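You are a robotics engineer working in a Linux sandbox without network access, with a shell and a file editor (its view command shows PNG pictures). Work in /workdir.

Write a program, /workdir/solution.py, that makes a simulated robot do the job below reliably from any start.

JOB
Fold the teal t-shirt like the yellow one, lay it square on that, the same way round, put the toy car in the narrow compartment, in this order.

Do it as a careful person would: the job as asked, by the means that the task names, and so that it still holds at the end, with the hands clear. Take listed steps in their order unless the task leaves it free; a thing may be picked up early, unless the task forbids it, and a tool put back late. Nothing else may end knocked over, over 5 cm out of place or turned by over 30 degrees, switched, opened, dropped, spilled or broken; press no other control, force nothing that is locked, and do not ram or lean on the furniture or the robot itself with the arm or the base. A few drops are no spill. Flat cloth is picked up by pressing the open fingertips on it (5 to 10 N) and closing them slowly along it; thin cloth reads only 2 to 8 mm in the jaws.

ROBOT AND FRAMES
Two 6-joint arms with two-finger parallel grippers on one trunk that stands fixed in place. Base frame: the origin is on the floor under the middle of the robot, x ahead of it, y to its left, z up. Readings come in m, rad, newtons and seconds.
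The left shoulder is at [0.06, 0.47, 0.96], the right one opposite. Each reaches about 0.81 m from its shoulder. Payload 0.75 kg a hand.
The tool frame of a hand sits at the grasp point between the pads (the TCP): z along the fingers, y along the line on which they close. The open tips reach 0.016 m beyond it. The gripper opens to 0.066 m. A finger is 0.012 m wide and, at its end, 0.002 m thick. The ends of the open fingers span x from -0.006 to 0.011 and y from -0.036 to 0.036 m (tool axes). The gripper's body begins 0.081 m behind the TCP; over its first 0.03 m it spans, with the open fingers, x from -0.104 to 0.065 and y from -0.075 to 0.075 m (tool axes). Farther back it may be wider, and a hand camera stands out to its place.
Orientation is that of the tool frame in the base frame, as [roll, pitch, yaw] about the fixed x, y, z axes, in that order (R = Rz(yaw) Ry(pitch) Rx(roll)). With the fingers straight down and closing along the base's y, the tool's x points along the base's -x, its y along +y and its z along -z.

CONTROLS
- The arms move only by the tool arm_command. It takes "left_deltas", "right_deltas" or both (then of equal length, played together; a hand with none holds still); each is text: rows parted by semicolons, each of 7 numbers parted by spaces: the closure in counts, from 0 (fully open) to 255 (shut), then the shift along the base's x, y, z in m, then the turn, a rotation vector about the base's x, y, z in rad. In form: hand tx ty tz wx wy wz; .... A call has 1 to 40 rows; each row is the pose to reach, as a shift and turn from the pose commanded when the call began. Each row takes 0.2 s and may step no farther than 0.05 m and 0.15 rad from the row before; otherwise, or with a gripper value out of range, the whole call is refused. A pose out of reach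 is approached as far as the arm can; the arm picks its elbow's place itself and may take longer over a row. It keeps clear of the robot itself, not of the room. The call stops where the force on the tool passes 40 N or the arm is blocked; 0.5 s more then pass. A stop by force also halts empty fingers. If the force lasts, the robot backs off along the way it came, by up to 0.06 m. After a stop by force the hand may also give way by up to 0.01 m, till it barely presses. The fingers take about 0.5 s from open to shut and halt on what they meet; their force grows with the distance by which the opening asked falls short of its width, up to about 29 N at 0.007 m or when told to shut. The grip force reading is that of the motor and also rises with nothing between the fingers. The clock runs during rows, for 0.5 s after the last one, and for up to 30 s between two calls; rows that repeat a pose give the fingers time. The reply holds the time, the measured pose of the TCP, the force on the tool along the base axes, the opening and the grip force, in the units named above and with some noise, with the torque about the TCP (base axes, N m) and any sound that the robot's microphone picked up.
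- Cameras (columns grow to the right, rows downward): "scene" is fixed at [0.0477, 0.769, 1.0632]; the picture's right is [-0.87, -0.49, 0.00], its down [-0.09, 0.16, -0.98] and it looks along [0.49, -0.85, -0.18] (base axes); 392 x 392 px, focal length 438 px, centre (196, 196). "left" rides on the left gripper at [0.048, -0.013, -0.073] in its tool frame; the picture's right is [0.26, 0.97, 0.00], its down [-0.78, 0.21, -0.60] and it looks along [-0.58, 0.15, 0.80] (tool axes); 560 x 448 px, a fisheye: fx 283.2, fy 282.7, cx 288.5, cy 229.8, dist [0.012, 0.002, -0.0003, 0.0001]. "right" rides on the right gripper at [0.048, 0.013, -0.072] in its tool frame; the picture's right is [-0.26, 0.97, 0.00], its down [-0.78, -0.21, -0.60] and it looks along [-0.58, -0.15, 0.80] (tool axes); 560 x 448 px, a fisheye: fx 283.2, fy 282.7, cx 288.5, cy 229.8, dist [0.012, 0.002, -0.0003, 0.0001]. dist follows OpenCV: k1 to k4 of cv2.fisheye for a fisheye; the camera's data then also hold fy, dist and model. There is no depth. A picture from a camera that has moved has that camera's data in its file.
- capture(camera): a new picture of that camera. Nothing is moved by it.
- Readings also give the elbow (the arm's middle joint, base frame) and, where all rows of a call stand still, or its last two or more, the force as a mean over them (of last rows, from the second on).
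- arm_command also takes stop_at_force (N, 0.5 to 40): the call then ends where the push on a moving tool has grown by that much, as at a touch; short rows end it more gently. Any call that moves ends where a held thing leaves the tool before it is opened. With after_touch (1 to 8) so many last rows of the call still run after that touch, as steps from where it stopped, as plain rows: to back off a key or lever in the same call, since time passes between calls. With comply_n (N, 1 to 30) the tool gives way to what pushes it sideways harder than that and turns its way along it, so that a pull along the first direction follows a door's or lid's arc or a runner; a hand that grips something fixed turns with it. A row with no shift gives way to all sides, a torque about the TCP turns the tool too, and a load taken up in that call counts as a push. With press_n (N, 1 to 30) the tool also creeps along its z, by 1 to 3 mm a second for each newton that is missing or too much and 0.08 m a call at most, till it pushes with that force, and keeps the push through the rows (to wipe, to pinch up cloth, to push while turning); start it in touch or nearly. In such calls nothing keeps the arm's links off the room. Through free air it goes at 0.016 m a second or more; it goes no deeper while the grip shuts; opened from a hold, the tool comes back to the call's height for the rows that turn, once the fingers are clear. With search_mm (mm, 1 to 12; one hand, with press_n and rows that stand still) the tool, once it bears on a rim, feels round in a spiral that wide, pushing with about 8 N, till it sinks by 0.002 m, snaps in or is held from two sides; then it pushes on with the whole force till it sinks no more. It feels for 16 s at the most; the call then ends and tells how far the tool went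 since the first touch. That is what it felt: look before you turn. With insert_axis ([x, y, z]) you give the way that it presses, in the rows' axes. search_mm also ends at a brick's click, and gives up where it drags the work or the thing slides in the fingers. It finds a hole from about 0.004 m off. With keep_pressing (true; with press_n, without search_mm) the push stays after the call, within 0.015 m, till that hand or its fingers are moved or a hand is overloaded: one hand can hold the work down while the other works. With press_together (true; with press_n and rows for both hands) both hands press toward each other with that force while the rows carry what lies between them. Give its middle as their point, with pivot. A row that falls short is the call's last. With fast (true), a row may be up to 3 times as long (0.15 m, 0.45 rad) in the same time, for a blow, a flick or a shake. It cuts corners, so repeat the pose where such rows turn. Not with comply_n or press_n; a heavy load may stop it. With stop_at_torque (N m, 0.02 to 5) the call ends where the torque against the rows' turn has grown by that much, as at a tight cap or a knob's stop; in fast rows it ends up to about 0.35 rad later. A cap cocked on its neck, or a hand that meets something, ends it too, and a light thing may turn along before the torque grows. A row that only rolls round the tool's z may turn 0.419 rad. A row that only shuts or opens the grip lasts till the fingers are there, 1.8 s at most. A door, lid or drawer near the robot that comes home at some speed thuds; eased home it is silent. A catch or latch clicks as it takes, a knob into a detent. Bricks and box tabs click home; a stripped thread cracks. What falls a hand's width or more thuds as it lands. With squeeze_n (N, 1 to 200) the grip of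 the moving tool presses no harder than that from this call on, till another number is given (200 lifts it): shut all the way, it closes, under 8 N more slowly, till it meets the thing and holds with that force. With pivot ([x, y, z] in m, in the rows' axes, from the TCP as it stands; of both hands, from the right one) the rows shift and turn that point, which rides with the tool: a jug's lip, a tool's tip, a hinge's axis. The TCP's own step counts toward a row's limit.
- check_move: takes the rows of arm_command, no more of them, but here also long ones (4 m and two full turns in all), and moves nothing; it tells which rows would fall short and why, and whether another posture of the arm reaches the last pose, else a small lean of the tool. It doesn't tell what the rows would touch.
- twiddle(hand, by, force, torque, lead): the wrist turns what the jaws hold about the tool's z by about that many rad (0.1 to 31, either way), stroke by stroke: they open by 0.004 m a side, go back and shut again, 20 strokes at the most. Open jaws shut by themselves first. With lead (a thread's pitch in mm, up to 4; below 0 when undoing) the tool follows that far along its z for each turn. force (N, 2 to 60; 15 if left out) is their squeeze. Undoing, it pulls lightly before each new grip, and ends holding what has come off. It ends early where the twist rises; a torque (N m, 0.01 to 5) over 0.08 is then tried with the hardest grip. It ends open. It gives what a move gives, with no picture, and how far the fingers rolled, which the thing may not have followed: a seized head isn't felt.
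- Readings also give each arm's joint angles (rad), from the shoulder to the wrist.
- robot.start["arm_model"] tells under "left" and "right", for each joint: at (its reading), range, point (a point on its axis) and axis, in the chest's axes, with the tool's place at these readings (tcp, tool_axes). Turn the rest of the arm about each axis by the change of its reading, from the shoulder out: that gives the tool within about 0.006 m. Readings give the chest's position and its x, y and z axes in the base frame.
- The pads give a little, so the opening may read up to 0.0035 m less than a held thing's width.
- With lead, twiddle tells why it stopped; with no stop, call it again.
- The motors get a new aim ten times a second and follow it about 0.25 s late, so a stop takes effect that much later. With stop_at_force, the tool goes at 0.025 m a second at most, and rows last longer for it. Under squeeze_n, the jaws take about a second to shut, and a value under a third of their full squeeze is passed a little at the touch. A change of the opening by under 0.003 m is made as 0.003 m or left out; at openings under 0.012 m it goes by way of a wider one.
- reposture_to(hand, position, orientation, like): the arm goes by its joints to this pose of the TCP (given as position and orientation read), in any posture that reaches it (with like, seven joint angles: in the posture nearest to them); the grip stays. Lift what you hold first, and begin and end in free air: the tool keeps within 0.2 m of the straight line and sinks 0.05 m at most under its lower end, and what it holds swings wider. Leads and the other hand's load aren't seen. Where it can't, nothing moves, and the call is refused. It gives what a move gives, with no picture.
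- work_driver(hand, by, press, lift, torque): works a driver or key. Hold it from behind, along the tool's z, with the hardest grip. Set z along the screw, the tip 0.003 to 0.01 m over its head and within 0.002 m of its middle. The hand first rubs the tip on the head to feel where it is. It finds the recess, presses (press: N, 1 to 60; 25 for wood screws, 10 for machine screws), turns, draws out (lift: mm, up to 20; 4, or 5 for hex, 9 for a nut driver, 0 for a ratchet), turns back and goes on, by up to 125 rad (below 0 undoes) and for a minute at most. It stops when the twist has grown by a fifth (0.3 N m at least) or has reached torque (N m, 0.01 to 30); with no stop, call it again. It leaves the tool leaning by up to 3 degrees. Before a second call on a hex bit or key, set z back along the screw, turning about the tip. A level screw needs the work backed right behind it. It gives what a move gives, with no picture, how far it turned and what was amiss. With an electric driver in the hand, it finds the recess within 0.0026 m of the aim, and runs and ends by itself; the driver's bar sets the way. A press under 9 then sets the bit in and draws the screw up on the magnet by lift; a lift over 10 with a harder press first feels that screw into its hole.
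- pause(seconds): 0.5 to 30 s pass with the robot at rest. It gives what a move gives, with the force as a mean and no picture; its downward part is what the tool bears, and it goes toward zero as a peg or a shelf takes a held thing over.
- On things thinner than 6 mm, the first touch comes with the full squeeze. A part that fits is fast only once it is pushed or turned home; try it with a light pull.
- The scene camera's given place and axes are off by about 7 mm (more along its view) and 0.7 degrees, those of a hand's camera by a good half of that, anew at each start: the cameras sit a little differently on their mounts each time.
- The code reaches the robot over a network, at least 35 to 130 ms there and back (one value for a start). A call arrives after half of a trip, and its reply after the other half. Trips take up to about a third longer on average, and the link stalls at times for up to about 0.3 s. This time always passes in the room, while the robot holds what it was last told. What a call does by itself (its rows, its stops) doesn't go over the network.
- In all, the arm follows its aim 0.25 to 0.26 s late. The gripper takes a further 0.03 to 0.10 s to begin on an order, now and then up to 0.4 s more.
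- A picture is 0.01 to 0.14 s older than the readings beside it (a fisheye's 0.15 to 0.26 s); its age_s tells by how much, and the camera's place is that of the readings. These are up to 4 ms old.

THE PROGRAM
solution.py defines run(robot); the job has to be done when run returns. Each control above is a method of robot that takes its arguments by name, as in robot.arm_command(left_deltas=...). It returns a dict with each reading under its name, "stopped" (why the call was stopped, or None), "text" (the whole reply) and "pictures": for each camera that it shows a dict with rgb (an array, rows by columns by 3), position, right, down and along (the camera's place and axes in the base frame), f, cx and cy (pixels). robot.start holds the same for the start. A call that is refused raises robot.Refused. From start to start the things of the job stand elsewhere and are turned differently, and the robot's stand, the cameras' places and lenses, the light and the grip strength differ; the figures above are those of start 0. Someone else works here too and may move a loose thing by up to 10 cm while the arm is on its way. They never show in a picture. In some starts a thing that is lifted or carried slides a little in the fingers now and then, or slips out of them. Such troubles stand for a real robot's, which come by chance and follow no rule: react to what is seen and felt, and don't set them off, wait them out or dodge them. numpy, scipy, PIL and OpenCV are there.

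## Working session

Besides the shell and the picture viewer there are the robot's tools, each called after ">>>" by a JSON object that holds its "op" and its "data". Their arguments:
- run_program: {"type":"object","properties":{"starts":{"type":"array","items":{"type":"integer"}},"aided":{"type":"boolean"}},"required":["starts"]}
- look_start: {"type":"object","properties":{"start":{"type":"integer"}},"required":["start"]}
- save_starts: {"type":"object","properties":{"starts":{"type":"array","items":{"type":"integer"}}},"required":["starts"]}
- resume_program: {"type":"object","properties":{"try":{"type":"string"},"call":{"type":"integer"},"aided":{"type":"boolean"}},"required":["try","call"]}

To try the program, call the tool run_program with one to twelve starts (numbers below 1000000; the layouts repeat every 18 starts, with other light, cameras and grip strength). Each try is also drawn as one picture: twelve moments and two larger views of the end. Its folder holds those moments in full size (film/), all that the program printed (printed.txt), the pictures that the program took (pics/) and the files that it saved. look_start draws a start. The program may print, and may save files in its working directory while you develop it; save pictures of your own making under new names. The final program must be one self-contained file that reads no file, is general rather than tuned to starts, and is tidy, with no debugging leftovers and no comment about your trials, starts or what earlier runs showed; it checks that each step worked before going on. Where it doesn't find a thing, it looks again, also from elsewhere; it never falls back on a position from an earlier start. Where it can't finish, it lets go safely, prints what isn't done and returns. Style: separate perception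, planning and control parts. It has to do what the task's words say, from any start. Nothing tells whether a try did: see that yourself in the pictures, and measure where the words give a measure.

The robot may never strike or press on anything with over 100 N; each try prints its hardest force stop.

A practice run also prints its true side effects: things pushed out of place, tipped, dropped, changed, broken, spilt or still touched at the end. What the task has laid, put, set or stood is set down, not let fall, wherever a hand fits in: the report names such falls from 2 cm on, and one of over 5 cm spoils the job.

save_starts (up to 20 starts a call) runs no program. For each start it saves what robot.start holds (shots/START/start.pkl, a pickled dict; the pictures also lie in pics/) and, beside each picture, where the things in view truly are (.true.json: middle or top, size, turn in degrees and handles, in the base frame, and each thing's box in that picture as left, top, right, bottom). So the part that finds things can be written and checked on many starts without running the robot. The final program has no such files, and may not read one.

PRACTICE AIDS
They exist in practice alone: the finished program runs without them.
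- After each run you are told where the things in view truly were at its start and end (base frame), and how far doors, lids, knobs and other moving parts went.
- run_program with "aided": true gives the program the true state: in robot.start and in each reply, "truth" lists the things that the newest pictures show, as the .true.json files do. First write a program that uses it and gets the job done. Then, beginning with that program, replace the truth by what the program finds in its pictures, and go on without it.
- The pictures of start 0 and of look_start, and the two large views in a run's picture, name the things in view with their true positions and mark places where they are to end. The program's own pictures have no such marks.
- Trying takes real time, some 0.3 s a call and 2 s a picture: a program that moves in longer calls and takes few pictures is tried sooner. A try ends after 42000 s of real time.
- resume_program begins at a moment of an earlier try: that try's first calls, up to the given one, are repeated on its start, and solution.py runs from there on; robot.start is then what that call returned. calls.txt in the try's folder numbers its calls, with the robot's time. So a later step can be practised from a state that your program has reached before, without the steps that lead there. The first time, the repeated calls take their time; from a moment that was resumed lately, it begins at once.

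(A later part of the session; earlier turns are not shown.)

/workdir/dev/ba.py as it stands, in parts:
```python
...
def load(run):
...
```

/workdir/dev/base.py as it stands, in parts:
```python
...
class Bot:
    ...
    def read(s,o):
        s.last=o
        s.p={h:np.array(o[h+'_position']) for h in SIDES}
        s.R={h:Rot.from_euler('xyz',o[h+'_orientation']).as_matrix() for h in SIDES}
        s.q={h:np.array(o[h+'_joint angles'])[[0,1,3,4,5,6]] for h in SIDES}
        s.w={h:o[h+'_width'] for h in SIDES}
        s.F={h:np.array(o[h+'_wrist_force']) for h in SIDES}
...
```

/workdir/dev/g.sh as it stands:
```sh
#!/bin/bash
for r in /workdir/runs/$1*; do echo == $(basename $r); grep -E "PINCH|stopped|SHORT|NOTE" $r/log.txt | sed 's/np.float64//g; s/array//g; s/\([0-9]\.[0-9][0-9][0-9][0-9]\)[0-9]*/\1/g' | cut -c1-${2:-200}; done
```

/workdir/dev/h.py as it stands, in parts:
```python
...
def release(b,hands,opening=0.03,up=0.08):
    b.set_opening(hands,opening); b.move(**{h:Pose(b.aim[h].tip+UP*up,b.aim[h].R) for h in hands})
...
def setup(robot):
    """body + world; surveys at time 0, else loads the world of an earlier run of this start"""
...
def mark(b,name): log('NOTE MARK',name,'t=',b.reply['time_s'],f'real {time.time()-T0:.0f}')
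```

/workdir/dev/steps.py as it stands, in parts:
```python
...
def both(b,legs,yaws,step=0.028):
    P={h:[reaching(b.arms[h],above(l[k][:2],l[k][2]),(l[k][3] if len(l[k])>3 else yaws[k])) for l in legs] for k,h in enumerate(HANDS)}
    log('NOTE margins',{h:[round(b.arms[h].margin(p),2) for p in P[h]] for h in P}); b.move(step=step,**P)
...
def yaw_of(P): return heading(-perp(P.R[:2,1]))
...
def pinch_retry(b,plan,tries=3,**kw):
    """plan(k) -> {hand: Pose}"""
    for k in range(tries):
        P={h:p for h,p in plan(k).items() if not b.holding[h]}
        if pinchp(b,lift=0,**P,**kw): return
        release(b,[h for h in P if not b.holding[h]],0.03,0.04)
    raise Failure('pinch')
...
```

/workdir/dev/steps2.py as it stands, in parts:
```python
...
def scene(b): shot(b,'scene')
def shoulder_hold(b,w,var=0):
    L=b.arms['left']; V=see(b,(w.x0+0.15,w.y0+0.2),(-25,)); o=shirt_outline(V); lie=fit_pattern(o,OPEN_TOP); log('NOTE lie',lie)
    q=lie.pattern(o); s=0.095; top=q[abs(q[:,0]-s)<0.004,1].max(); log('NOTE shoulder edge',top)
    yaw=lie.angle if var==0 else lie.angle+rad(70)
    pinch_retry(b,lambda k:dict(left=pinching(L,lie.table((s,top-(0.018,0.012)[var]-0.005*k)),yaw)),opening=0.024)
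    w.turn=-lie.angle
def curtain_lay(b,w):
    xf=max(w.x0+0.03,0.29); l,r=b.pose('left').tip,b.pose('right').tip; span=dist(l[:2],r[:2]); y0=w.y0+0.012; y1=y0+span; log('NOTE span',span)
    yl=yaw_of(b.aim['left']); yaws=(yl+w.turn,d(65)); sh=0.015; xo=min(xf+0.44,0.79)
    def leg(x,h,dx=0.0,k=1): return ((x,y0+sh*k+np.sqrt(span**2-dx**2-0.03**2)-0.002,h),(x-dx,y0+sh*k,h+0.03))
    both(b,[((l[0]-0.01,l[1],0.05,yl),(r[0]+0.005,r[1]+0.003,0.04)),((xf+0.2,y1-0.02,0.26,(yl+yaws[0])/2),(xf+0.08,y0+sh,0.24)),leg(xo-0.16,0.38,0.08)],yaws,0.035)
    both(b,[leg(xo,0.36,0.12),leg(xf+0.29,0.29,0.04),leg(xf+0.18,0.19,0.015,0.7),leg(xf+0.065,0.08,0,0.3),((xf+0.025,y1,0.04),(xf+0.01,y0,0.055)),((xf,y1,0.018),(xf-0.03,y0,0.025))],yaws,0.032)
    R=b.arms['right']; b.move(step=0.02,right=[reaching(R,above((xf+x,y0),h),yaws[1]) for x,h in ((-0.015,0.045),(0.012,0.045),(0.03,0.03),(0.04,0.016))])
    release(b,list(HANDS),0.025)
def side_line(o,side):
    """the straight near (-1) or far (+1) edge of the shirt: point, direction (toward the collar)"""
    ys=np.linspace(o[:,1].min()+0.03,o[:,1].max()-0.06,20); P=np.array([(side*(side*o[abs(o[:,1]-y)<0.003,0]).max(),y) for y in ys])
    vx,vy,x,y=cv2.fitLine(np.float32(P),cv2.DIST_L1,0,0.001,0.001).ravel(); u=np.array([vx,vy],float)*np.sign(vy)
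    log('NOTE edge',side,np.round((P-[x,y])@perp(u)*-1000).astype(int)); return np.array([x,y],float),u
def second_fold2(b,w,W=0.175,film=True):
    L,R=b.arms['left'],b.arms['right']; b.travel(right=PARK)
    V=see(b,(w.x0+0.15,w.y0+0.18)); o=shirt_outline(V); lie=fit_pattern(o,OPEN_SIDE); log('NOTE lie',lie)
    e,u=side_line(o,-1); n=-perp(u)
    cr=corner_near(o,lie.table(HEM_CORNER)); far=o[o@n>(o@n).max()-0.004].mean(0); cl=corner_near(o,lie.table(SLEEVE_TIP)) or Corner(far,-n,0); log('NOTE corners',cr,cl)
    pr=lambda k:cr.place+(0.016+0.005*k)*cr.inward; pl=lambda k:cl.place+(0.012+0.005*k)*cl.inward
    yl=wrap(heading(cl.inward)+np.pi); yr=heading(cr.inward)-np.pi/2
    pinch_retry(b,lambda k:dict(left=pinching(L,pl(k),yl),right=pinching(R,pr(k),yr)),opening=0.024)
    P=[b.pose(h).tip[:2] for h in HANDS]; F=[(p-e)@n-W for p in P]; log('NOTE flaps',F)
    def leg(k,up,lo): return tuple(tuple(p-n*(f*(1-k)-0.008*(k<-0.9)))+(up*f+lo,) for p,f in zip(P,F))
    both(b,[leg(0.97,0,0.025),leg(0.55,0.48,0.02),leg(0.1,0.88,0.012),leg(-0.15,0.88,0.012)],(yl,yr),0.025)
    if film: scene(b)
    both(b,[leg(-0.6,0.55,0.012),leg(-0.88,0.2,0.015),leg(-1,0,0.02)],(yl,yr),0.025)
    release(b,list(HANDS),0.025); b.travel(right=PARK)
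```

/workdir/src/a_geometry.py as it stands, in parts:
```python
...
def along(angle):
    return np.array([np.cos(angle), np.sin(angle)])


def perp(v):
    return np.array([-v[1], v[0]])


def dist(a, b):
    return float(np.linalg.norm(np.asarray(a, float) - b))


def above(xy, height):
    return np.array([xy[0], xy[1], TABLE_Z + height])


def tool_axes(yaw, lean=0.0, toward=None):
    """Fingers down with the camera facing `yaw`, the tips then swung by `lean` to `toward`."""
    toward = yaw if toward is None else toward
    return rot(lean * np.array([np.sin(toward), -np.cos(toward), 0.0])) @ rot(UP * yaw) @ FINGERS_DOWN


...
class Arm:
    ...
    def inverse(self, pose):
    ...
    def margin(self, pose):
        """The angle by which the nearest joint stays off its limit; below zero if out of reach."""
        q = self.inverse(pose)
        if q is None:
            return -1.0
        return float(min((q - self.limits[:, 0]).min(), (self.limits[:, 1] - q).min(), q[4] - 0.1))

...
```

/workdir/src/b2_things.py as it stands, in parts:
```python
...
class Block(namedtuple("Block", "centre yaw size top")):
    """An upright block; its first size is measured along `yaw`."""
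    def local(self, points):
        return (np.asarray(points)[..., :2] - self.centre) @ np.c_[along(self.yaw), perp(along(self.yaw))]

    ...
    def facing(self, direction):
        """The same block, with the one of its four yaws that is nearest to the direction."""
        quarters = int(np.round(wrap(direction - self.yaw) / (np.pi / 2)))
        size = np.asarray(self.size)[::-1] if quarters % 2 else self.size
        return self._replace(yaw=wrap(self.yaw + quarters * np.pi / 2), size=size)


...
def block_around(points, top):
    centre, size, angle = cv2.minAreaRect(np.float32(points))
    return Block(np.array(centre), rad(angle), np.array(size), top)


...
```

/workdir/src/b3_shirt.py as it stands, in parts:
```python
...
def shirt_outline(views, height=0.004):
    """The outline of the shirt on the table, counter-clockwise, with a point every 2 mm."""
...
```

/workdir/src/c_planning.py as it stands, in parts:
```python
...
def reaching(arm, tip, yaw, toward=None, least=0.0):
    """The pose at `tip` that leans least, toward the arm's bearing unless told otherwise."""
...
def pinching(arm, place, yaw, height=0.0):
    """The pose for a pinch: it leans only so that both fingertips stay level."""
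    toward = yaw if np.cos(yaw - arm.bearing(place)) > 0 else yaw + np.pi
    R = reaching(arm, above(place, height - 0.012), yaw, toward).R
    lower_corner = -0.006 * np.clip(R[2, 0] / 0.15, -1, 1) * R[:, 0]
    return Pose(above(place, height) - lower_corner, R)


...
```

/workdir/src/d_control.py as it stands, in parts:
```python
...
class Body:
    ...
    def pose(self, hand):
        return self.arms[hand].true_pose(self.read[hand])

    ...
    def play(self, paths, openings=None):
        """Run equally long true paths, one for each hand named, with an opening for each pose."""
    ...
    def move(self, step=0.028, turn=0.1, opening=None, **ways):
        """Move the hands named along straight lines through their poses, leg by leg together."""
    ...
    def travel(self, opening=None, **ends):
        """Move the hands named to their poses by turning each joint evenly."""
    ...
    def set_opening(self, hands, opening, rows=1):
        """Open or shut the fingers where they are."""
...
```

View /workdir/dev/t.png

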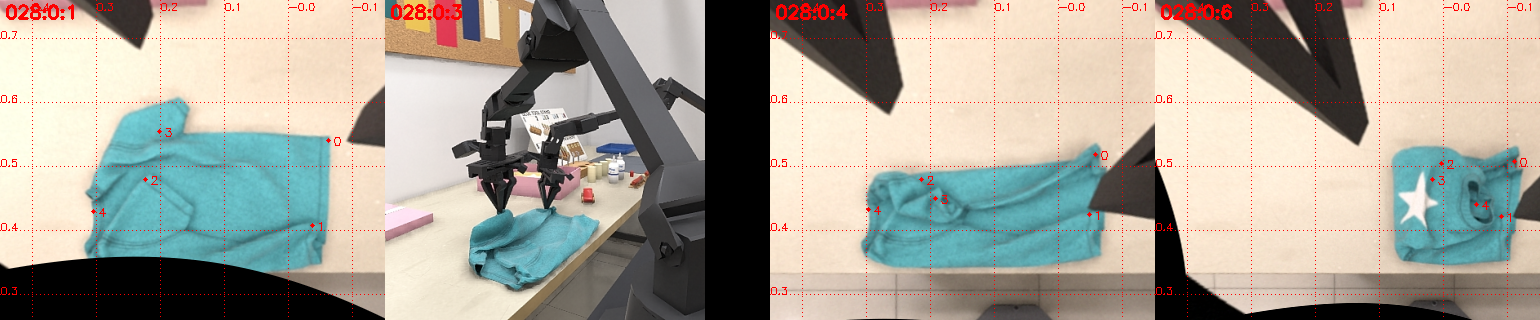

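```bash
cd /workdir && grep -E "shot|t=" runs/027_start0/log.txt | sed -n 6,24p | cut -c1-220; echo; grep -E "shot|t=" runs/028_start0/log.txt | sed -n 6,22p | cut -c1-220; python3 - <<'EOF'
from PIL import Image
import glob
fs=sorted(glob.glob('runs/027_start0/film/*.png')); print(fs); print(sorted(glob.glob('runs/028_start0/film/*.png')))
EOF
```

```text
  t=50.7 (315s) left tip=[0.5995 0.1911 0.8118] e=[-0.8  1.6 -4.3] eR=[0.2 0.4 0.3] w=0.0243 gf=0.0 F=[3.7, -1.7, 4.2]  
  t=51.9 (326s) left tip=[0.5993 0.1905 0.7615] e=[-0.9  1.1 -4.5] eR=[-0.   0.5 -0.1] w=0.0243 gf=0.0 F=[5.5, -4.1, 4.6]  
  t=53.2 (339s) left tip=[0.5985 0.1905 0.7403] e=[1.  0.1 1.2] eR=[-0.3  0.   0.1] w=0.0243 gf=0.0 F=[1.9, -1.6, 8.1]  
  t=55.2 (357s) left tip=[0.5984 0.1904 0.7403] e=[0.9 0.  1.2] eR=[-0.3  0.   0.1] w=0.0038 gf=3.1 F=[9.8, -4.3, 7.2]  
  t=60.4 (396s) left tip=[0.7446 0.2852 1.1081] e=[ 0.1 -0.3 -6.9] eR=[ 0.1  0.9 -0.1] w=0.0019 gf=29.2 F=[-26.3, 5.9, -9.8]  
  t=60.4 (396s) right tip=[ 0.6647 -0.0222  1.1363] e=[ 0.2  0.8 -8.7] eR=[-0.5  0.7  0.1] w=0.0025 gf=28.2 F=[-19.5, -15.2, -6.4]  
  shot 1 scene truth [[0.692, -0.06, 0.914], [0.661, -0.029, 1.132], [0.78, 0.219, 1.013], [0.697, 0.229, 0.803]] [0.763, 0.291, 1.017] 0.22 1.151
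  t=65.9 (451s) left tip=[0.3638 0.2703 0.7554] e=[-0.7 -0.2 -2.6] eR=[0.2 0.3 0. ] w=0.0019 gf=28.8 F=[9.0, -4.8, -1.1]  
  t=65.9 (451s) right tip=[ 0.3325 -0.0391  0.7589] e=[-2.1 -1.1 -6.1] eR=[-0.7  0.4 -0.4] w=0.0025 gf=28.6 F=[11.1, 15.9, -5.6]  
  shot 2 scene truth [[0.534, -0.067, 0.742], [0.333, -0.046, 0.765], [0.478, 0.221, 0.752], [0.559, 0.213, 0.741]] [0.427, 0.298, 0.745] 0.65 0.785
  t=68.0 (471s) right tip=[ 0.4046 -0.0382  0.7526] e=[ 0.  -0.2 -3.4] eR=[ 0.1  0.2 -0. ] w=0.0025 gf=27.9 F=[-12.8, -14.9, 2.8]  
  t=68.9 (480s) left tip=[0.3631 0.2702 0.7548] e=[-1.4 -0.3 -3.2] eR=[0.2 0.3 0.5] w=0.0249 gf=0.0 F=[4.3, -1.7, -2.9]  
  t=68.9 (480s) right tip=[ 0.4055 -0.0374  0.7528] e=[ 1.   0.6 -3.2] eR=[0.2 0.  0.1] w=0.0255 gf=0.1 F=[-10.3, -11.7, 2.9]  
  t=70.0 (488s) left tip=[0.3632 0.2706 0.8333] e=[-1.3  0.1 -4.7] eR=[0.2 0.4 0.5] w=0.0249 gf=0.1 F=[-2.1, 0.7, -8.1]  
  t=70.0 (488s) right tip=[ 0.4055 -0.0386  0.8293] e=[ 1.  -0.6 -6.7] eR=[-0.4  0.5 -0.1] w=0.0255 gf=0.0 F=[0.2, -0.1, -7.1]  
NOTE MARK fold1 t= 70.0 real 488
  t=72.2 (491s) right tip=[ 0.3008 -0.2484  0.9949] e=[ 0.8  1.6 -5. ] eR=[-0.3  0.4 -0.1] w=0.0255 gf=0.0 F=[7.6, 7.1, 0.4]  
  t=75.0 (495s) left tip=[0.4267 0.1067 1.0976] e=[ 0.6 -0.7 -3.5] eR=[0.  0.1 0.1] w=0.0659 gf=0.0 F=[-16.9, 16.1, -13.6]  
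  shot 3 left truth [[0.533, -0.067, 0.742], [0.411, -0.046, 0.751], [0.479, 0.221, 0.75], [0.558, 0.213, 0.741]] [0.427, 0.298, 0.744] 0.64 0.777

  t=50.9 (63s) left tip=[0.5986 0.1914 0.8115] e=[-1.   1.8 -4.6] eR=[0.3 0.5 0. ] w=0.0243 gf=0.0 F=[2.1, -1.6, 4.5]  
  t=52.0 (71s) left tip=[0.5986 0.1907 0.762 ] e=[-0.9  1.1 -4.1] eR=[ 0.1  0.5 -0.2] w=0.0243 gf=0.1 F=[5.5, -3.1, 5.2]  
  t=53.4 (81s) left tip=[0.5982 0.1903 0.7402] e=[ 1.4 -0.2  1.4] eR=[-0.2 -0.1 -0. ] w=0.0245 gf=0.1 F=[5.9, -2.2, 9.0]  
  t=55.3 (101s) left tip=[0.5995 0.1897 0.74  ] e=[ 2.8 -0.8  1.3] eR=[-0.4 -0.5 -0.1] w=0.003 gf=5.5 F=[19.0, -8.5, 9.3]  
  t=59.3 (132s) left tip=[0.6311 0.2801 1.1155] e=[ 1.1 -0.2 -4.5] eR=[0.  0.5 0. ] w=0.0025 gf=4.1 F=[14.6, -5.4, 5.8]  
  t=59.3 (132s) right tip=[ 0.5507 -0.0221  1.1425] e=[ 0.7  0.9 -7.5] eR=[-0.3  0.8 -0.2] w=0.0025 gf=28.3 F=[1.2, 1.3, -4.8]  
  t=65.9 (185s) left tip=[0.3648 0.278  0.7583] e=[ 0.3 -1.   0.3] eR=[-0.1 -0.1  0.1] w=0.0025 gf=5.1 F=[3.3, -0.5, 5.6]  
  t=65.9 (185s) right tip=[ 0.3326 -0.0403  0.7591] e=[-1.9 -2.3 -5.9] eR=[-0.4  0.3 -0.3] w=0.0025 gf=28.6 F=[9.9, 14.6, -6.0]  
  t=67.8 (207s) right tip=[ 0.404  -0.0385  0.7525] e=[-0.6 -0.5 -3.5] eR=[-0.   0.2 -0.1] w=0.0025 gf=28.5 F=[-12.8, -15.1, 3.3]  
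  t=69.4 (220s) left tip=[0.3639 0.278  0.7571] e=[-0.7 -1.  -0.9] eR=[-0.1  0.1  0.6] w=0.0255 gf=0.1 F=[-0.3, 1.3, 2.4]  
  t=69.4 (220s) right tip=[ 0.4051 -0.0377  0.752 ] e=[ 0.5  0.3 -4. ] eR=[ 0.1  0.2 -0. ] w=0.0255 gf=0.0 F=[-8.1, -8.8, 2.1]  
  t=70.6 (230s) left tip=[0.3636 0.2787 0.8337] e=[-0.9 -0.3 -4.3] eR=[0.2 0.3 0.5] w=0.0255 gf=0.0 F=[-2.0, 1.2, -8.4]  
  t=70.6 (230s) right tip=[ 0.4052 -0.0381  0.8286] e=[ 0.7 -0.1 -7.4] eR=[-0.3  0.4 -0.1] w=0.0255 gf=0.1 F=[-0.1, -0.2, -7.0]  
NOTE MARK fold1 t= 70.6 real 230
  t=72.7 (235s) right tip=[ 0.3003 -0.2481  0.9956] e=[ 0.4  1.9 -4.3] eR=[-0.3  0.4 -0. ] w=0.0255 gf=0.0 F=[8.0, 8.5, 0.6]  
  t=75.7 (238s) left tip=[0.4253 0.1055 1.0985] e=[-0.8 -1.8 -2.5] eR=[ 0.3  0.1 -0.3] w=0.0655 gf=0.2 F=[-16.7, 17.8, -14.1]  
  shot 1 left truth [[0.54, -0.064, 0.742], [0.408, -0.039, 0.75], [0.48, 0.222, 0.751], [0.555, 0.2, 0.741]] [0.43, 0.304, 0.743] 0.68 0.774
['runs/027_start0/film/00_0s.png', 'runs/027_start0/film/01_7s.png', 'runs/027_start0/film/02_20s.png', 'runs/027_start0/film/03_25s.png', 'runs/027_start0/film/04_32s.png', 'runs/027_start0/film/05_47s.png', 'runs/027_start0/film/06_53s.png', 'runs/027_start0/film/07_60s.png', 'runs/027_start0/film/08_66s.png', 'runs/027_start0/film/09_66s.png', 'runs/027_start0/film/10_78s.png', 'runs/027_start0/film/11_79s.png']
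['runs/028_start0/film/00_43s.png', 'runs/028_start0/film/01_48s.png', 'runs/028_start0/film/02_59s.png', 'runs/028_start0/film/03_66s.png', 'runs/028_start0/film/04_79s.png', 'runs/028_start0/film/05_84s.png', 'runs/028_start0/film/06_95s.png', 'runs/028_start0/film/07_97s.png', 'runs/028_start0/film/08_110s.png', 'runs/028_start0/film/09_116s.png', 'runs/028_start0/film/10_130s.png', 'runs/028_start0/film/11_132s.png']
```

```bash
cd /workdir && python3 - <<'EOF'
s=open('dev/steps2.py').read()
a=s.index('def curtain_lay'); b=s.index('def side_line')
s=s[:a]+'''def curtain_lay(b,w,film=False):
    xf=max(w.x0+0.02,0.29); l,r=b.pose('left').tip,b.pose('right').tip; span=dist(l[:2],r[:2]); y0=w.y0+0.012; y1=y0+span; log('NOTE span',span)
    yl=yaw_of(b.aim['left']); yaws=(yl+w.turn,d(65)); xo=min(xf+0.44,0.795)
    def leg(xl,hl,xr,hr,sh=0): return ((xl,y0+sh+np.sqrt(span**2-(xl-xr)**2-(hl-hr)**2),hl),(xr,y0+sh,hr))
    both(b,[((l[0]-0.01,l[1],0.05,yl),(r[0]+0.005,r[1]+0.003,0.04)),((xf+0.2,y1-0.02,0.26,(yl+yaws[0])/2),(xf+0.08,y0,0.24)),leg(xo-0.16,0.375,xo-0.24,0.36)],yaws,0.035)
    legs=[leg(xo,0.345,xo-0.10,0.32),leg(xf+0.36,0.29,xf+0.31,0.26),leg(xf+0.28,0.245,xf+0.255,0.21),leg(xf+0.15,0.14,xf+0.13,0.125),leg(xf+0.02,0.035,xf-0.005,0.045),leg(xf,0.018,xf-0.03,0.025)]
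    if film:
        for k in ([0],[1],[2],[3],[4,5]): both(b,[legs[i] for i in k],yaws,0.032); scene(b)
    else: both(b,legs,yaws,0.032)
    R=b.arms['right']; b.move(step=0.02,right=[reaching(R,above((xf+x,y0),h),yaws[1]) for x,h in ((-0.015,0.045),(0.012,0.045),(0.03,0.03),(0.04,0.016))])
    release(b,list(HANDS),0.025)
'''+s[b:]
open('dev/steps2.py','w').write(s)
EOF
cat > solution.py <<'EOF'
import sys; sys.path.insert(0,'/workdir/dev')
from steps2 import *
def run(robot):
    b,w=setup(robot); mark(b,'setup')
    shoulder_hold(b,w); curtain_lay(b,w,True); mark(b,'fold1')
    b.travel(right=PARK); see(b,(w.x0+0.11,w.y0+0.18),(-25,))
EOF
cd dev && python3 -c "import steps2"
```

```text
(no output)
```

>>> {"op": "resume_program", "data": {"try": "024_start0", "call": 25, "aided": true}}

```text
start 0: the program ran to its end; ended at 80 s after 25 calls; force stops 0; side effects: none; picture: runs/029_start0/film.png
truly, at the start (base frame, m): teal t-shirt middle [0.573, 0.34, 0.762], its own corners (two of the hem, then the upper outer ends) [[0.488, 0.322, 0.742], [0.578, 0.256, 0.741], [0.635, 0.278, 0.741], [0.464, 0.392, 0.741]], the middle of its top edge [0.634, 0.346, 0.742], 26% lying open; toy car middle [0.475, -0.253, 0.759], turned 115.0 degrees
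truly, at the end (base frame, m): teal t-shirt middle [0.439, 0.135, 0.747], its own corners (two of the hem, then the upper outer ends) [[0.54, -0.067, 0.742], [0.393, -0.046, 0.751], [0.456, 0.228, 0.746], [0.628, 0.232, 0.743]], the middle of its top edge [0.412, 0.295, 0.742], 68% lying open; toy car middle [0.475, -0.253, 0.759], turned 115.0 degrees; small glue bottle middle [0.485, -0.52, 0.793], turned -90.0 degrees; round paste brush middle [0.396, -0.554, 0.757], turned 0.0 degrees; spare roller sleeve middle [0.563, -0.495, 0.77], turned 90.0 degrees; pink gift box middle [0.721, -0.301, 0.774], turned -82.0 degrees
```

```bash
cd /workdir; dev/g.sh 029; grep -B2 "shot" runs/029_start0/log.txt | cut -c1-170; python3 dev/mv.py 029 1,2,3,4,5,6 3 1
```

```text
== 029_start0
NOTE world Table(near=(0.3345), far=(1.0124), left=(0.4715)) -0.05
NOTE MARK setup t= 44.1 real 7
NOTE lie Lie(origin=([0.2771, 0.0581]), angle=(-0.8895), fit=0.9719)
NOTE shoulder edge 0.3512
PINCH left [0.5995 0.1896 0.741 ] at [0.5985 0.1893 0.7398] 0.004 4.3
NOTE span 0.3159
NOTE margins {'left': [0.18, 0.27, 0.2], 'right': [0.32, 0.24, 0.3]}
NOTE margins {'left': [0.18], 'right': [0.16]}
NOTE margins {'left': [0.16], 'right': [0.21]}
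NOTE margins {'left': [0.29], 'right': [0.27]}
NOTE margins {'left': [0.7], 'right': [0.23]}
NOTE margins {'left': [0.63, 0.55], 'right': [0.45, 0.46]}
NOTE MARK fold1 t= 74.4 real 201
NOTE MARK setup t= 44.1 real 7
  t=47.2 (26s) left tip=[0.4261 0.1267 1.0975] e=[ 0.  -0.6 -3.6] eR=[0.1 0.3 0.1] w=0.0657 gf=0.0 F=[-18.2, 16.8, -14.9]  
  shot 0 left truth [[0.51, 0.126, 0.742], [0.348, -0.009, 0.759], [0.632, 0.06, 0.748], [0.358, 0.403, 0.741]] [0.564, 0.284, 0.742] 0.69 0.783
--
  t=61.8 (122s) left tip=[0.7952 0.2599 1.0765] e=[ 0.7 -0.7 -8.5] eR=[ 0.3  0.7 -0.1] w=0.0021 gf=29.0 F=[-29.2, 7.0, -6.9]  
  t=61.8 (122s) right tip=[ 0.6946 -0.0379  1.0548] e=[ 0.1  0.1 -5.2] eR=[0.2 0.3 0.2] w=0.0025 gf=28.5 F=[-7.4, -4.7, 1.3]  
  shot 1 scene truth [[0.718, -0.055, 0.829], [0.69, -0.045, 1.052], [0.82, 0.224, 1.001], [0.737, 0.234, 0.762]] [0.789, 0.282, 0.984] 0.2 1.101
--
  t=63.7 (132s) left tip=[0.7138 0.2697 1.0235] e=[-0.7 -2.8 -6.5] eR=[-0.2  0.5 -0.2] w=0.0021 gf=29.3 F=[-27.4, 8.0, -9.2]  
  t=63.7 (132s) right tip=[ 0.6647 -0.0373  0.9949] e=[ 0.2  0.7 -5.1] eR=[ 0.1  0.4 -0.1] w=0.0025 gf=28.0 F=[-14.8, -10.4, -2.2]  
  shot 2 scene truth [[0.672, -0.044, 0.769], [0.66, -0.045, 0.995], [0.75, 0.243, 0.936], [0.688, 0.22, 0.741]] [0.717, 0.29, 0.938] 0.2 1.04
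--
  t=65.1 (141s) left tip=[0.6356 0.2731 0.9772] e=[ 1.1 -1.8 -7.8] eR=[-0.1  0.6  0.1] w=0.0021 gf=28.6 F=[29.9, -8.9, 5.5]  
  t=65.1 (141s) right tip=[ 0.6069 -0.0378  0.9374] e=[ -2.6   0.2 -12.6] eR=[-0.7  1.   0.1] w=0.0025 gf=28.0 F=[-10.8, -9.4, -5.9]  
  shot 3 scene truth [[0.646, -0.039, 0.742], [0.603, -0.045, 0.94], [0.668, 0.251, 0.879], [0.681, 0.216, 0.741]] [0.64, 0.296, 0.899] 0.28 0.99
--
  t=67.1 (154s) left tip=[0.5045 0.276  0.8742] e=[-0.1 -0.9 -5.8] eR=[ 0.1  0.2 -0.1] w=0.0021 gf=28.9 F=[13.6, -5.2, -3.0]  
  t=67.1 (154s) right tip=[ 0.4828 -0.0369  0.8595] e=[-1.7  1.1 -5.5] eR=[-0.3  0.3 -0. ] w=0.0025 gf=27.6 F=[3.5, 3.8, 3.2]  
  shot 4 scene truth [[0.624, -0.049, 0.742], [0.483, -0.043, 0.865], [0.548, 0.246, 0.773], [0.675, 0.215, 0.741]] [0.512, 0.304, 0.803] 0.52 0.887
--
  t=69.3 (168s) left tip=[0.3552 0.2756 0.7574] e=[ 0.6 -0.8 -0.6] eR=[-0.1 -0.1  0.1] w=0.0021 gf=28.7 F=[3.5, -0.9, 4.5]  
  t=69.3 (168s) right tip=[ 0.3232 -0.0396  0.7581] e=[-1.3 -1.6 -6.9] eR=[-0.6  0.5 -0.2] w=0.0025 gf=28.0 F=[10.0, 15.1, -5.2]  
  shot 5 scene truth [[0.537, -0.069, 0.743], [0.324, -0.047, 0.764], [0.456, 0.228, 0.746], [0.628, 0.232, 0.743]] [0.411, 0.294, 0.745] 0.7 0.784
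--
  t=76.6 (203s) right tip=[ 0.3001 -0.2492  0.9959] e=[ 0.1  0.8 -4. ] eR=[-0.3  0.4 -0. ] w=0.0255 gf=0.1 F=[6.8, 8.0, 0.3]  
  t=79.2 (205s) left tip=[0.3858 0.107  1.0973] e=[-0.3 -0.3 -3.7] eR=[0.2 0.2 0. ] w=0.0655 gf=0.0 F=[-16.1, 18.2, -13.5]  
  shot 6 left truth [[0.54, -0.067, 0.742], [0.393, -0.046, 0.751], [0.456, 0.228, 0.746], [0.628, 0.232, 0.743]] [0.412, 0.295, 0.742] 0.68 0.78
```

View /workdir/dev/t.png

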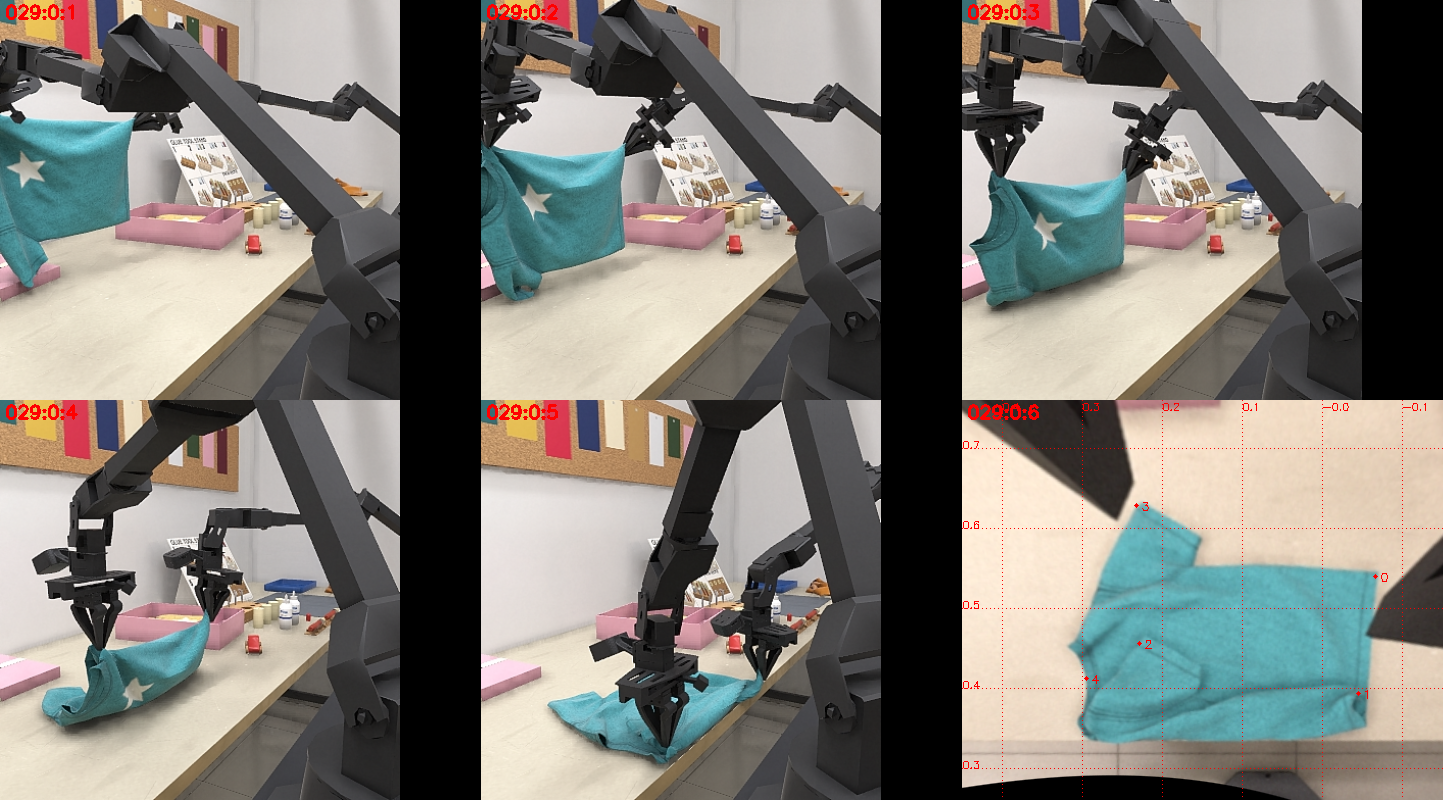

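```bash
cd /workdir && python3 - <<'EOF'
s=open('dev/steps2.py').read()
s=s.replace("s=0.095; top","s=0.105; top")
s=s.replace("xf=max(w.x0+0.02,0.29)","xf=max(w.x0+0.03,0.29)")
s=s.replace("F=[(p-e)@n-W for p in P]","F=[max((p-e)@n-W,0.03) for p in P]").replace("W=0.175,film=True","W=0.172,film=True")
s+='''
def hem_fold(b,w,peak=0.085):
    L=b.arms['left']; V=see(b,(w.x0+0.09,w.y0+0.18))
    o=shirt_outline(V); k=block_around(o,0).facing(np.pi/2); log('NOTE strip',k); u=along(k.yaw); q=k.local(o)
    lo=q[q[:,0]<q[:,0].min()+0.03]; c=(lo[:,1].min()+lo[:,1].max())/2
    hem=k.centre+u*q[abs(q[:,1]-c)<0.015,0].min()+perp(u)*c; end=k.centre+u*(q[:,0].max()-0.03)
    yaw=k.yaw-np.pi
    pinch_retry(b,lambda j:dict(left=pinching(L,hem+(0.011+0.004*j)*u,yaw)),opening=0.024); p=b.pose('left').tip[:2]
    way=[(0.0,0.03),(0.13,0.07),(0.3,peak),(0.6,peak),(0.87,0.055),(1,0.025)]; P=[reaching(L,above(p+(end-p)*k,h),yaw) for k,h in way]
    b.move(step=0.025,left=P[:4]); scene(b); b.move(step=0.025,left=P[4:])
    release(b,['left'],0.024)
def crease_grasp(b,w):
    R=b.arms['right']; V=see(b,(w.x0+0.09,w.y0+0.25),height=0.4); o=shirt_outline(V,0.012); k=block_around(o,0).facing(np.pi/2); log('NOTE packet',k); w.packet=k
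    u=along(k.yaw); q=k.local(o); c=k.centre+u*q[abs(q[:,1])<0.02,0].min(); lean=rad(45); G=tool_axes(k.yaw-np.pi/2,lean,k.yaw); U=np.append(u,0)
    low=-(np.cos(lean)*U+np.sin(lean)*UP)
    def at(s,h,op): return Pose(above(c+u*s,h)-low*op/2,G)
    log('NOTE grasp margin',R.margin(at(0.02,0,0.066)))
    b.travel(opening=0.066,left=Pose(np.array([0.33,0.42,1.05]),tool_axes(0)),right=at(-0.04,0.06,0.066))
    b.move(step=0.015,right=[at(-0.02,0.02,0.066),at(-0.015,-0.003,0.066),at(0.015,-0.003,0.066)]); scene(b)
    ops=[0.055,0.044,0.033,0.022,0.011,0,0,0]; b.play({'right':[at(0.015+0.003*i,-0.002,op) for i,op in enumerate(ops[1:]+[0])]},{'right':ops})
    log('PINCH crease',b.width['right'],b.pose('right').tip); b.holding['right']=b.width['right']>EMPTY_WIDTH
    t=b.aim['right'].tip; w.grasp_yaw=k.yaw-np.pi/2
    b.move(step=0.03,right=[reaching(R,t+U*0.02+UP*0.06,w.grasp_yaw,k.yaw,rad(40)),reaching(R,t+UP*0.22-U*0.02,w.grasp_yaw,k.yaw,rad(30))]); scene(b)
def lay_on_pile(b,w):
    R=b.arms['right']; P=w.pile.facing(0); f=along(P.yaw); c=P.centre+0.007*f; top=P.top-TABLE_Z; yaw=P.yaw+np.pi/2
    def at(s,h,least): return reaching(R,above(c+f*s,top+h),yaw,P.yaw,rad(least))
    out=next(s for s in np.arange(0.11,0,-0.005) if R.margin(Pose(above(c+f*s,top+0.19),tool_axes(yaw,rad(85),P.yaw)))>0.08); log('NOTE out',out)
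    b.move(step=0.03,right=[at(-0.15,0.24,15)]); scene(b)
    b.move(step=0.03,right=[Pose(above(c+f*out,top+0.2),tool_axes(yaw,rad(85),P.yaw))]); scene(b)
    b.move(step=0.02,right=[at(out-0.03,0.13,70)]); scene(b)
    b.move(step=0.02,right=[at(-0.02,0.07,52),at(-0.078,0.025,40)]); scene(b)
    b.set_opening(['right'],0.025); b.move(step=0.015,right=[at(-0.11,0.04,40),at(-0.12,0.12,30)])
    see(b,c,(0,25),0.3,'right'); scene(b)
'''
open('dev/steps2.py','w').write(s)
EOF
cat > solution.py <<'EOF'
import sys; sys.path.insert(0,'/workdir/dev')
from steps2 import *
def run(robot):
    b,w=setup(robot); mark(b,'setup')
    shoulder_hold(b,w); curtain_lay(b,w); mark(b,'fold1')
    second_fold2(b,w); mark(b,'fold2')
    hem_fold(b,w); mark(b,'fold3')
    crease_grasp(b,w); mark(b,'grasp')
    lay_on_pile(b,w); mark(b,'laid')
EOF
cd dev && python3 - <<'EOF'
from steps2 import *
X=pickle.load(open('/workdir/cal/w0.pkl','rb')); print(X)
R=Arm(MODEL['right'],np.array([0,0,0.96])); P=Block(*X['pile']).facing(0); f=along(P.yaw); c=P.centre+0.007*f; yaw=P.yaw+np.pi/2; top=P.top-TABLE_Z
for s in (0.06,0.08,0.1): print(s,[round(R.margin(Pose(above(c+f*s,top+0.19),tool_axes(yaw,rad(l),P.yaw))),2) for l in (60,70,80,85,90)])
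for s,h,l in ((-0.15,0.24,15),(0.05,0.13,70),(-0.02,0.07,52),(-0.078,0.025,40),(-0.11,0.04,40)):
    p=reaching(R,above(c+f*s,top+h),yaw,P.yaw,rad(l)); print(R.margin(p),np.degrees(R.inverse(p)).round(),np.degrees(np.arccos(-p.R[2,2])))
G=tool_axes(0,rad(45),np.pi/2)
for y in (0.1,0.12,0.14,0.16): print(y,R.margin(Pose(above((0.43,y),0.02),G)))
EOF
```

```text
{'table': (np.float64(0.3345271889222652), np.float64(1.0124297361570127), np.float64(0.47150615609707247)), 'pile': (array([ 0.7485, -0.2968]), np.float64(0.14398269584940415), array([0.1761, 0.1628]), np.float64(0.7820797132065759)), 'box': (array([ 0.7248, -0.3022]), np.float64(0.13683971739363177), array([0.3126, 0.2142]), np.float64(0.8066009931371336)), 'comp': (array([ 0.6006, -0.3193]), np.float64(0.13683971739363177), array([0.056 , 0.2082]), np.float64(0.8066009931371336)), 'car': (array([ 0.4759, -0.2522]), np.float64(1.9880100069862516), array([0.0688, 0.0218]), np.float64(0.7712414665615956)), 'lid': None}
0.06 [0.1, 0.14, 0.06, 0.17, 0.25]
0.08 [-1.0, 0.11, 0.02, 0.08, 0.15]
0.1 [-1.0, -1.0, -1.0, -0.02, -0.02]
0.49144083636460434 [ 16.  34.  45.  -2.  86. -82.] 14.999999999999996
0.18684842659548137 [  16.   57.   58. -153.   16.   65.] 80.00000000000001
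0.15510905904172786 [  17.   47.   79. -148.   15.   63.] 66.00000000000003
0.2153366983809251 [ 17.  44.  79. -17.  18. -67.] 40.00000000000001
0.16736793044868273 [ 17.  37.  89. -22.  15. -62.] 40.00000000000001
0.1 0.15039825622859126
0.12 0.08215495064033096
0.14 -0.008400531463458094
0.16 -1.0
```

```bash
cd /workdir && sed -n 110,206p src/a_geometry.py && python3 -c "
import pickle,numpy as np
M=pickle.load(open('shots/0/start.pkl','rb'))['arm_model']['right']; print(np.degrees(M['range']).round())"
```

```text
            axes.append(R @ axis)
            turn = rot(axis * angle)
            t, R = R @ (point - turn @ point) + t, R @ turn
        return np.array(points), np.array(axes), R @ self.p0 + t, R @ self.R0

    def forward(self, q):
        p, R = self.frames(q)[2:]
        return Pose(p + TIP * R[:, 2], R)

    def inverse(self, pose):
        l1, l2, l3 = self.lengths
        z = pose.R[:, 2]
        wrist = pose.tip - (l3 + TIP) * z - self.shoulder
        swing, reach = heading(wrist), np.linalg.norm(wrist)
        if not 0.05 < reach < l1 + l2:
            return None
        upper = (np.arctan2(np.hypot(*wrist[:2]), wrist[2])
                 - np.arccos((l1 ** 2 + reach ** 2 - l2 ** 2) / (2 * l1 * reach)))
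        lower = upper + np.pi - np.arccos((l1 ** 2 + l2 ** 2 - reach ** 2) / (2 * l1 * l2))
        side = np.append(perp(along(swing)), 0.0)
        forearm = np.append(along(swing) * np.sin(lower), np.cos(lower))
        hinge = unit(np.cross(forearm, z))
        return np.array([
            self.sign * swing, upper - self.bend, lower - upper + self.bend,
            self.sign * np.arctan2(np.cross(side, hinge) @ forearm, side @ hinge),
            np.arccos(np.clip(forearm @ z, -1, 1)),
            self.sign * np.arctan2(np.cross(hinge, pose.R[:, 1]) @ z, hinge @ pose.R[:, 1])])

    def margin(self, pose):
        """The angle by which the nearest joint stays off its limit; below zero if out of reach."""
        q = self.inverse(pose)
        if q is None:
            return -1.0
        return float(min((q - self.limits[:, 0]).min(), (self.limits[:, 1] - q).min(), q[4] - 0.1))

    def gravity_torque(self, q):
        points, axes, _, R = self.frames(q)
        centres = [(points[1] + points[2]) / 2, (points[2] + points[4]) / 2, points[4] + 0.09 * R[:, 2]]
        torque = np.zeros(6)
        for centre, mass, last in zip(centres, self.LINK_MASSES, (1, 2, 5)):
            moments = np.cross(centre - points[:last + 1], -9.81 * mass * UP)
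            torque[:last + 1] += (moments * axes[:last + 1]).sum(1)
        return torque

    def joint_error(self, q):
        return self.errors[:6] + self.errors[6:12] * self.gravity_torque(q)

    def true_pose(self, read):
        q = self.inverse(read)
        return read if q is None else self.forward(q + self.joint_error(q))

    def bearing(self, point):
        return heading(np.asarray(point)[:2] - self.shoulder[:2])

    def radius(self, point):
        return dist(np.asarray(point)[:2], self.shoulder[:2])


class Camera:
    """A picture with the place and the lens of its camera."""

    def __init__(self, picture):
        self.rgb = picture["rgb"]
        self.p = np.array(picture["position"], float)
        self.R = nearest_rotation(np.array([picture["right"], picture["down"], picture["along"]]).T)
        self.focal = np.array([picture["f"], picture.get("fy", picture["f"])])
        self.centre = np.array([picture["cx"], picture["cy"]])
        self.k = np.array(picture["dist"]) if "dist" in picture else None

    def stretch(self, angle):
        a2 = angle * angle
        return 1 + a2 * (self.k[0] + a2 * (self.k[1] + a2 * (self.k[2] + a2 * self.k[3])))

    def project(self, points):
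        local = (np.asarray(points, float) - self.p) @ self.R
        if self.k is None:
            return local[..., :2] / np.maximum(local[..., 2:], 1e-6) * self.focal + self.centre
        off_axis = np.hypot(local[..., 0], local[..., 1])
        angle = np.arctan2(off_axis, local[..., 2])
        scale = angle * self.stretch(angle) / np.maximum(off_axis, 1e-9)
        return local[..., :2] * scale[..., None] * self.focal + self.centre

    def own_rays(self, pixels):
        m = (np.asarray(pixels, float) - self.centre) / self.focal
        bent = np.maximum(np.linalg.norm(m, axis=-1), 1e-9)
        angle = np.arctan(bent)
        if self.k is not None:
            for _ in range(6):
                angle = bent / self.stretch(angle)
        return np.concatenate([m * (np.sin(angle) / bent)[..., None], np.cos(angle)[..., None]], -1)

    def rays(self, pixels):
        return self.own_rays(pixels) @ self.R.T

    def on_plane(self, pixels, z):
        d = self.rays(pixels)
        return self.p + d * ((z - self.p[2]) / d[..., 2])[..., None]
[[-175.  175.]
 [-104.   70.]
 [   0.    0.]
 [   2.  178.]
 [-175.  175.]
 [-105.  126.]
 [-175.  175.]]
```

```bash
cd /workdir && python3 - <<'EOF'
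s=open('dev/steps2.py').read()
s=s.replace("if R.margin(Pose(above(c+f*s,top+0.19),tool_axes(yaw,rad(85),P.yaw)))>0.08)","if R.margin(Pose(above(c+f*s,top+0.19),tool_axes(yaw,rad(70),P.yaw)))>0.08)")
s=s.replace("Pose(above(c+f*out,top+0.2),tool_axes(yaw,rad(85),P.yaw))","Pose(above(c+f*out,top+0.195),tool_axes(yaw,rad(70),P.yaw))")
s=s.replace("right=[at(out-0.03,0.13,70)]","right=[Pose(above(c+f*(out-0.035),top+0.135),tool_axes(yaw,rad(56),P.yaw))]")
s=s.replace("right=[at(-0.02,0.07,52),at(-0.078,0.025,40)]","right=[Pose(above(c-f*0.02,top+0.075),tool_axes(yaw,rad(46),P.yaw)),at(-0.078,0.025,40)]")
open('dev/steps2.py','w').write(s)
EOF
cd dev && python3 - <<'EOF'
from steps2 import *
X=pickle.load(open('/workdir/cal/w0.pkl','rb'))
R=Arm(MODEL['right'],np.array([0,0,0.96])); P=Block(*X['pile']).facing(0); f=along(P.yaw); c=P.centre+0.007*f; yaw=P.yaw+np.pi/2; top=P.top-TABLE_Z
for s,h,l in ((0.08,0.195,70),(0.045,0.135,56),(-0.02,0.075,46)):
    p=Pose(above(c+f*s,top+h),tool_axes(yaw,rad(l),P.yaw)); print(R.margin(p),np.degrees(R.inverse(p)).round())
print(np.degrees(R.bend),R.lengths)
EOF
```

```text
0.11193333775097947 [ 15.  64.  24. -17.  23. -72.]
0.212765515665704 [ 15.  58.  38. -12.  29. -75.]
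0.3126092333233361 [ 16.  48.  63. -14.  24. -72.]
11.234359711142664 (np.float64(0.30585828417749283), 0.30000376664302064, 0.1997177508385271)
```

>>> {"op": "resume_program", "data": {"try": "024_start0", "call": 25, "aided": true}}

```text
start 0: the program crashed; ended at 136 s after 51 calls; force stops 0; side effects: none; picture: runs/030_start0/film.png
truly, at the start (base frame, m): teal t-shirt middle [0.573, 0.34, 0.762], its own corners (two of the hem, then the upper outer ends) [[0.488, 0.322, 0.742], [0.578, 0.256, 0.741], [0.635, 0.278, 0.741], [0.464, 0.392, 0.741]], the middle of its top edge [0.634, 0.346, 0.742], 26% lying open; toy car middle [0.475, -0.253, 0.759], turned 115.0 degrees
truly, at the end (base frame, m): teal t-shirt middle [0.397, 0.244, 0.755], its own corners (two of the hem, then the upper outer ends) [[0.39, 0.281, 0.778], [0.356, 0.201, 0.751], [0.461, 0.273, 0.747], [0.366, 0.272, 0.761]], the middle of its top edge [0.418, 0.358, 0.742], 26% lying open; toy car middle [0.475, -0.253, 0.759], turned 115.0 degrees
Traceback (most recent call last):
  File "solution.py", line 8, in run
    crease_grasp(b,w); mark(b,'grasp')
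    ~~~~~~~~~~~~^^^^^
  File "/workdir/dev/steps2.py", line 57, in crease_grasp
    b.move(step=0.015,right=[at(-0.02,0.02,0.066),at(-0.015,-0.003,0.066),at(0.015,-0.003,0.066)]); scene(b)
    ~~~~~~^^^^^^^^^^^^^^^^^^^^^^^^^^^^^^^^^^^^^^^^^^^^^^^^^^^^^^^^^^^^^^^^^^^^^^^^^^^^^^^^^^^^^^^^
  File "/workdir/src/d_control.py", line 117, in move
    self.play(paths, None if opening is None else {h: [opening] * len(paths[h]) for h in ways})
    ~~~~~~~~~^^^^^^^^^^^^^^^^^^^^^^^^^^^^^^^^^^^^^^^^^^^^^^^^^^^^^^^^^^^^^^^^^^^^^^^^^^^^^^^^^^
  File "/workdir/src/d_control.py", line 67, in play
    commands = {h: self.commands(h, rest[h]) for h in paths}
                   ~~~~~~~~~~~~~^^^^^^^^^^^^
  File "/workdir/src/d_control.py", line 51, in commands
    raise Failure(f"the {hand} arm does not reach {np.round(pose.tip, 2)}")
h.Failure: the right arm does not reach [0.4  0.18 0.76]
```

```bash
cd /workdir; dev/g.sh 030; grep "shot" runs/030_start0/log.txt | cut -c1-170; python3 dev/mv.py 030 1,3,4,6,7,9,10,11,12,13,14,r15 4 0.8
```

```text
== 030_start0
NOTE world Table(near=(0.3345), far=(1.0124), left=(0.4715)) -0.05
NOTE MARK setup t= 44.1 real 9
NOTE lie Lie(origin=([0.2771, 0.0581]), angle=(-0.8895), fit=0.9719)
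NOTE shoulder edge 0.3478
PINCH left [0.6032 0.1797 0.7412] at [0.6018 0.18   0.7402] 0.0038 4.9
NOTE span 0.3131
NOTE margins {'left': [0.18, 0.22, 0.17], 'right': [0.32, 0.26, 0.29]}
NOTE margins {'left': [0.25, 0.26, 0.25, 0.67, 0.65, 0.57], 'right': [0.15, 0.17, 0.26, 0.24, 0.43, 0.44]}
NOTE MARK fold1 t= 75.6 real 266
NOTE lie Lie(origin=([ 0.4157, -0.052 ]), angle=(0.0251), fit=0.9765)
NOTE edge -1 [10  6  3  2 -1  0  4  0 -1 -1 -4 -2 -2 -2 -1  0  0  2  3  6]
NOTE corners Corner(place=([ 0.5475, -0.0628]), inward=([-0.6547,  0.7559]), sharpness=(1.5002)) Corner(place=([0.6407, 0.2287]), inward=([-0.9595, -0.2816]), sharpness=(1.6659))
PINCH left [0.6346 0.2269 0.7421] at [0.633  0.2236 0.7413] 0.0034 8.7
PINCH right [ 0.5413 -0.047   0.7421] at [ 0.5385 -0.0427  0.7462] 0.0025 5.0
NOTE flaps [(0.1306), 0.03]
NOTE margins {'left': [0.19, 0.29, 0.56, 0.66], 'right': [0.19, 0.18, 0.16, 0.15]}
NOTE margins {'left': [0.75, 0.74, 0.67], 'right': [0.16, 0.18, 0.16]}
NOTE MARK fold2 t= 103.1 real 418
NOTE strip Block(centre=([0.4113, 0.1288]), yaw=(1.6979), size=([0.3966, 0.1655]), top=0)
PINCH left [ 0.4402 -0.0571  0.7428] at [ 0.442  -0.0561  0.7439] 0.0032 7.6
NOTE MARK fold3 t= 125.8 real 537
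NOTE packet Block(centre=([0.3932, 0.265 ]), yaw=(1.6476), size=([0.2115, 0.1628]), top=0)
NOTE grasp margin -1.0
  shot 0 left truth [[0.51, 0.126, 0.742], [0.348, -0.009, 0.759], [0.632, 0.06, 0.748], [0.358, 0.403, 0.741]] [0.564, 0.284, 0.742] 0.69 0.783
  shot 1 left truth [[0.552, -0.063, 0.742], [0.41, -0.036, 0.749], [0.461, 0.228, 0.752], [0.636, 0.234, 0.75]] [0.417, 0.312, 0.742] 0.74 0.773
  shot 2 left truth [[0.552, -0.063, 0.742], [0.41, -0.036, 0.749], [0.461, 0.228, 0.752], [0.636, 0.234, 0.75]] [0.417, 0.312, 0.742] 0.74 0.773
  shot 3 scene truth [[0.506, -0.047, 0.763], [0.417, -0.038, 0.75], [0.464, 0.225, 0.752], [0.485, 0.218, 0.857]] [0.421, 0.31, 0.742] 0.52 0.872
  shot 4 left truth [[0.492, -0.051, 0.751], [0.417, -0.037, 0.75], [0.465, 0.227, 0.748], [0.376, 0.211, 0.774]] [0.42, 0.31, 0.742] 0.47 0.774
  shot 5 left truth [[0.492, -0.051, 0.751], [0.417, -0.037, 0.75], [0.465, 0.227, 0.748], [0.376, 0.211, 0.774]] [0.42, 0.31, 0.742] 0.47 0.774
  shot 6 scene truth [[0.404, 0.123, 0.812], [0.367, 0.106, 0.749], [0.465, 0.225, 0.748], [0.377, 0.207, 0.774]] [0.418, 0.307, 0.742] 0.29 0.828
  shot 7 left truth [[0.39, 0.281, 0.778], [0.356, 0.201, 0.751], [0.461, 0.273, 0.747], [0.366, 0.272, 0.761]] [0.418, 0.358, 0.742] 0.26 0.791
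  shot 8 left truth [[0.39, 0.281, 0.778], [0.356, 0.201, 0.751], [0.461, 0.273, 0.747], [0.366, 0.272, 0.761]] [0.418, 0.358, 0.742] 0.26 0.791
```

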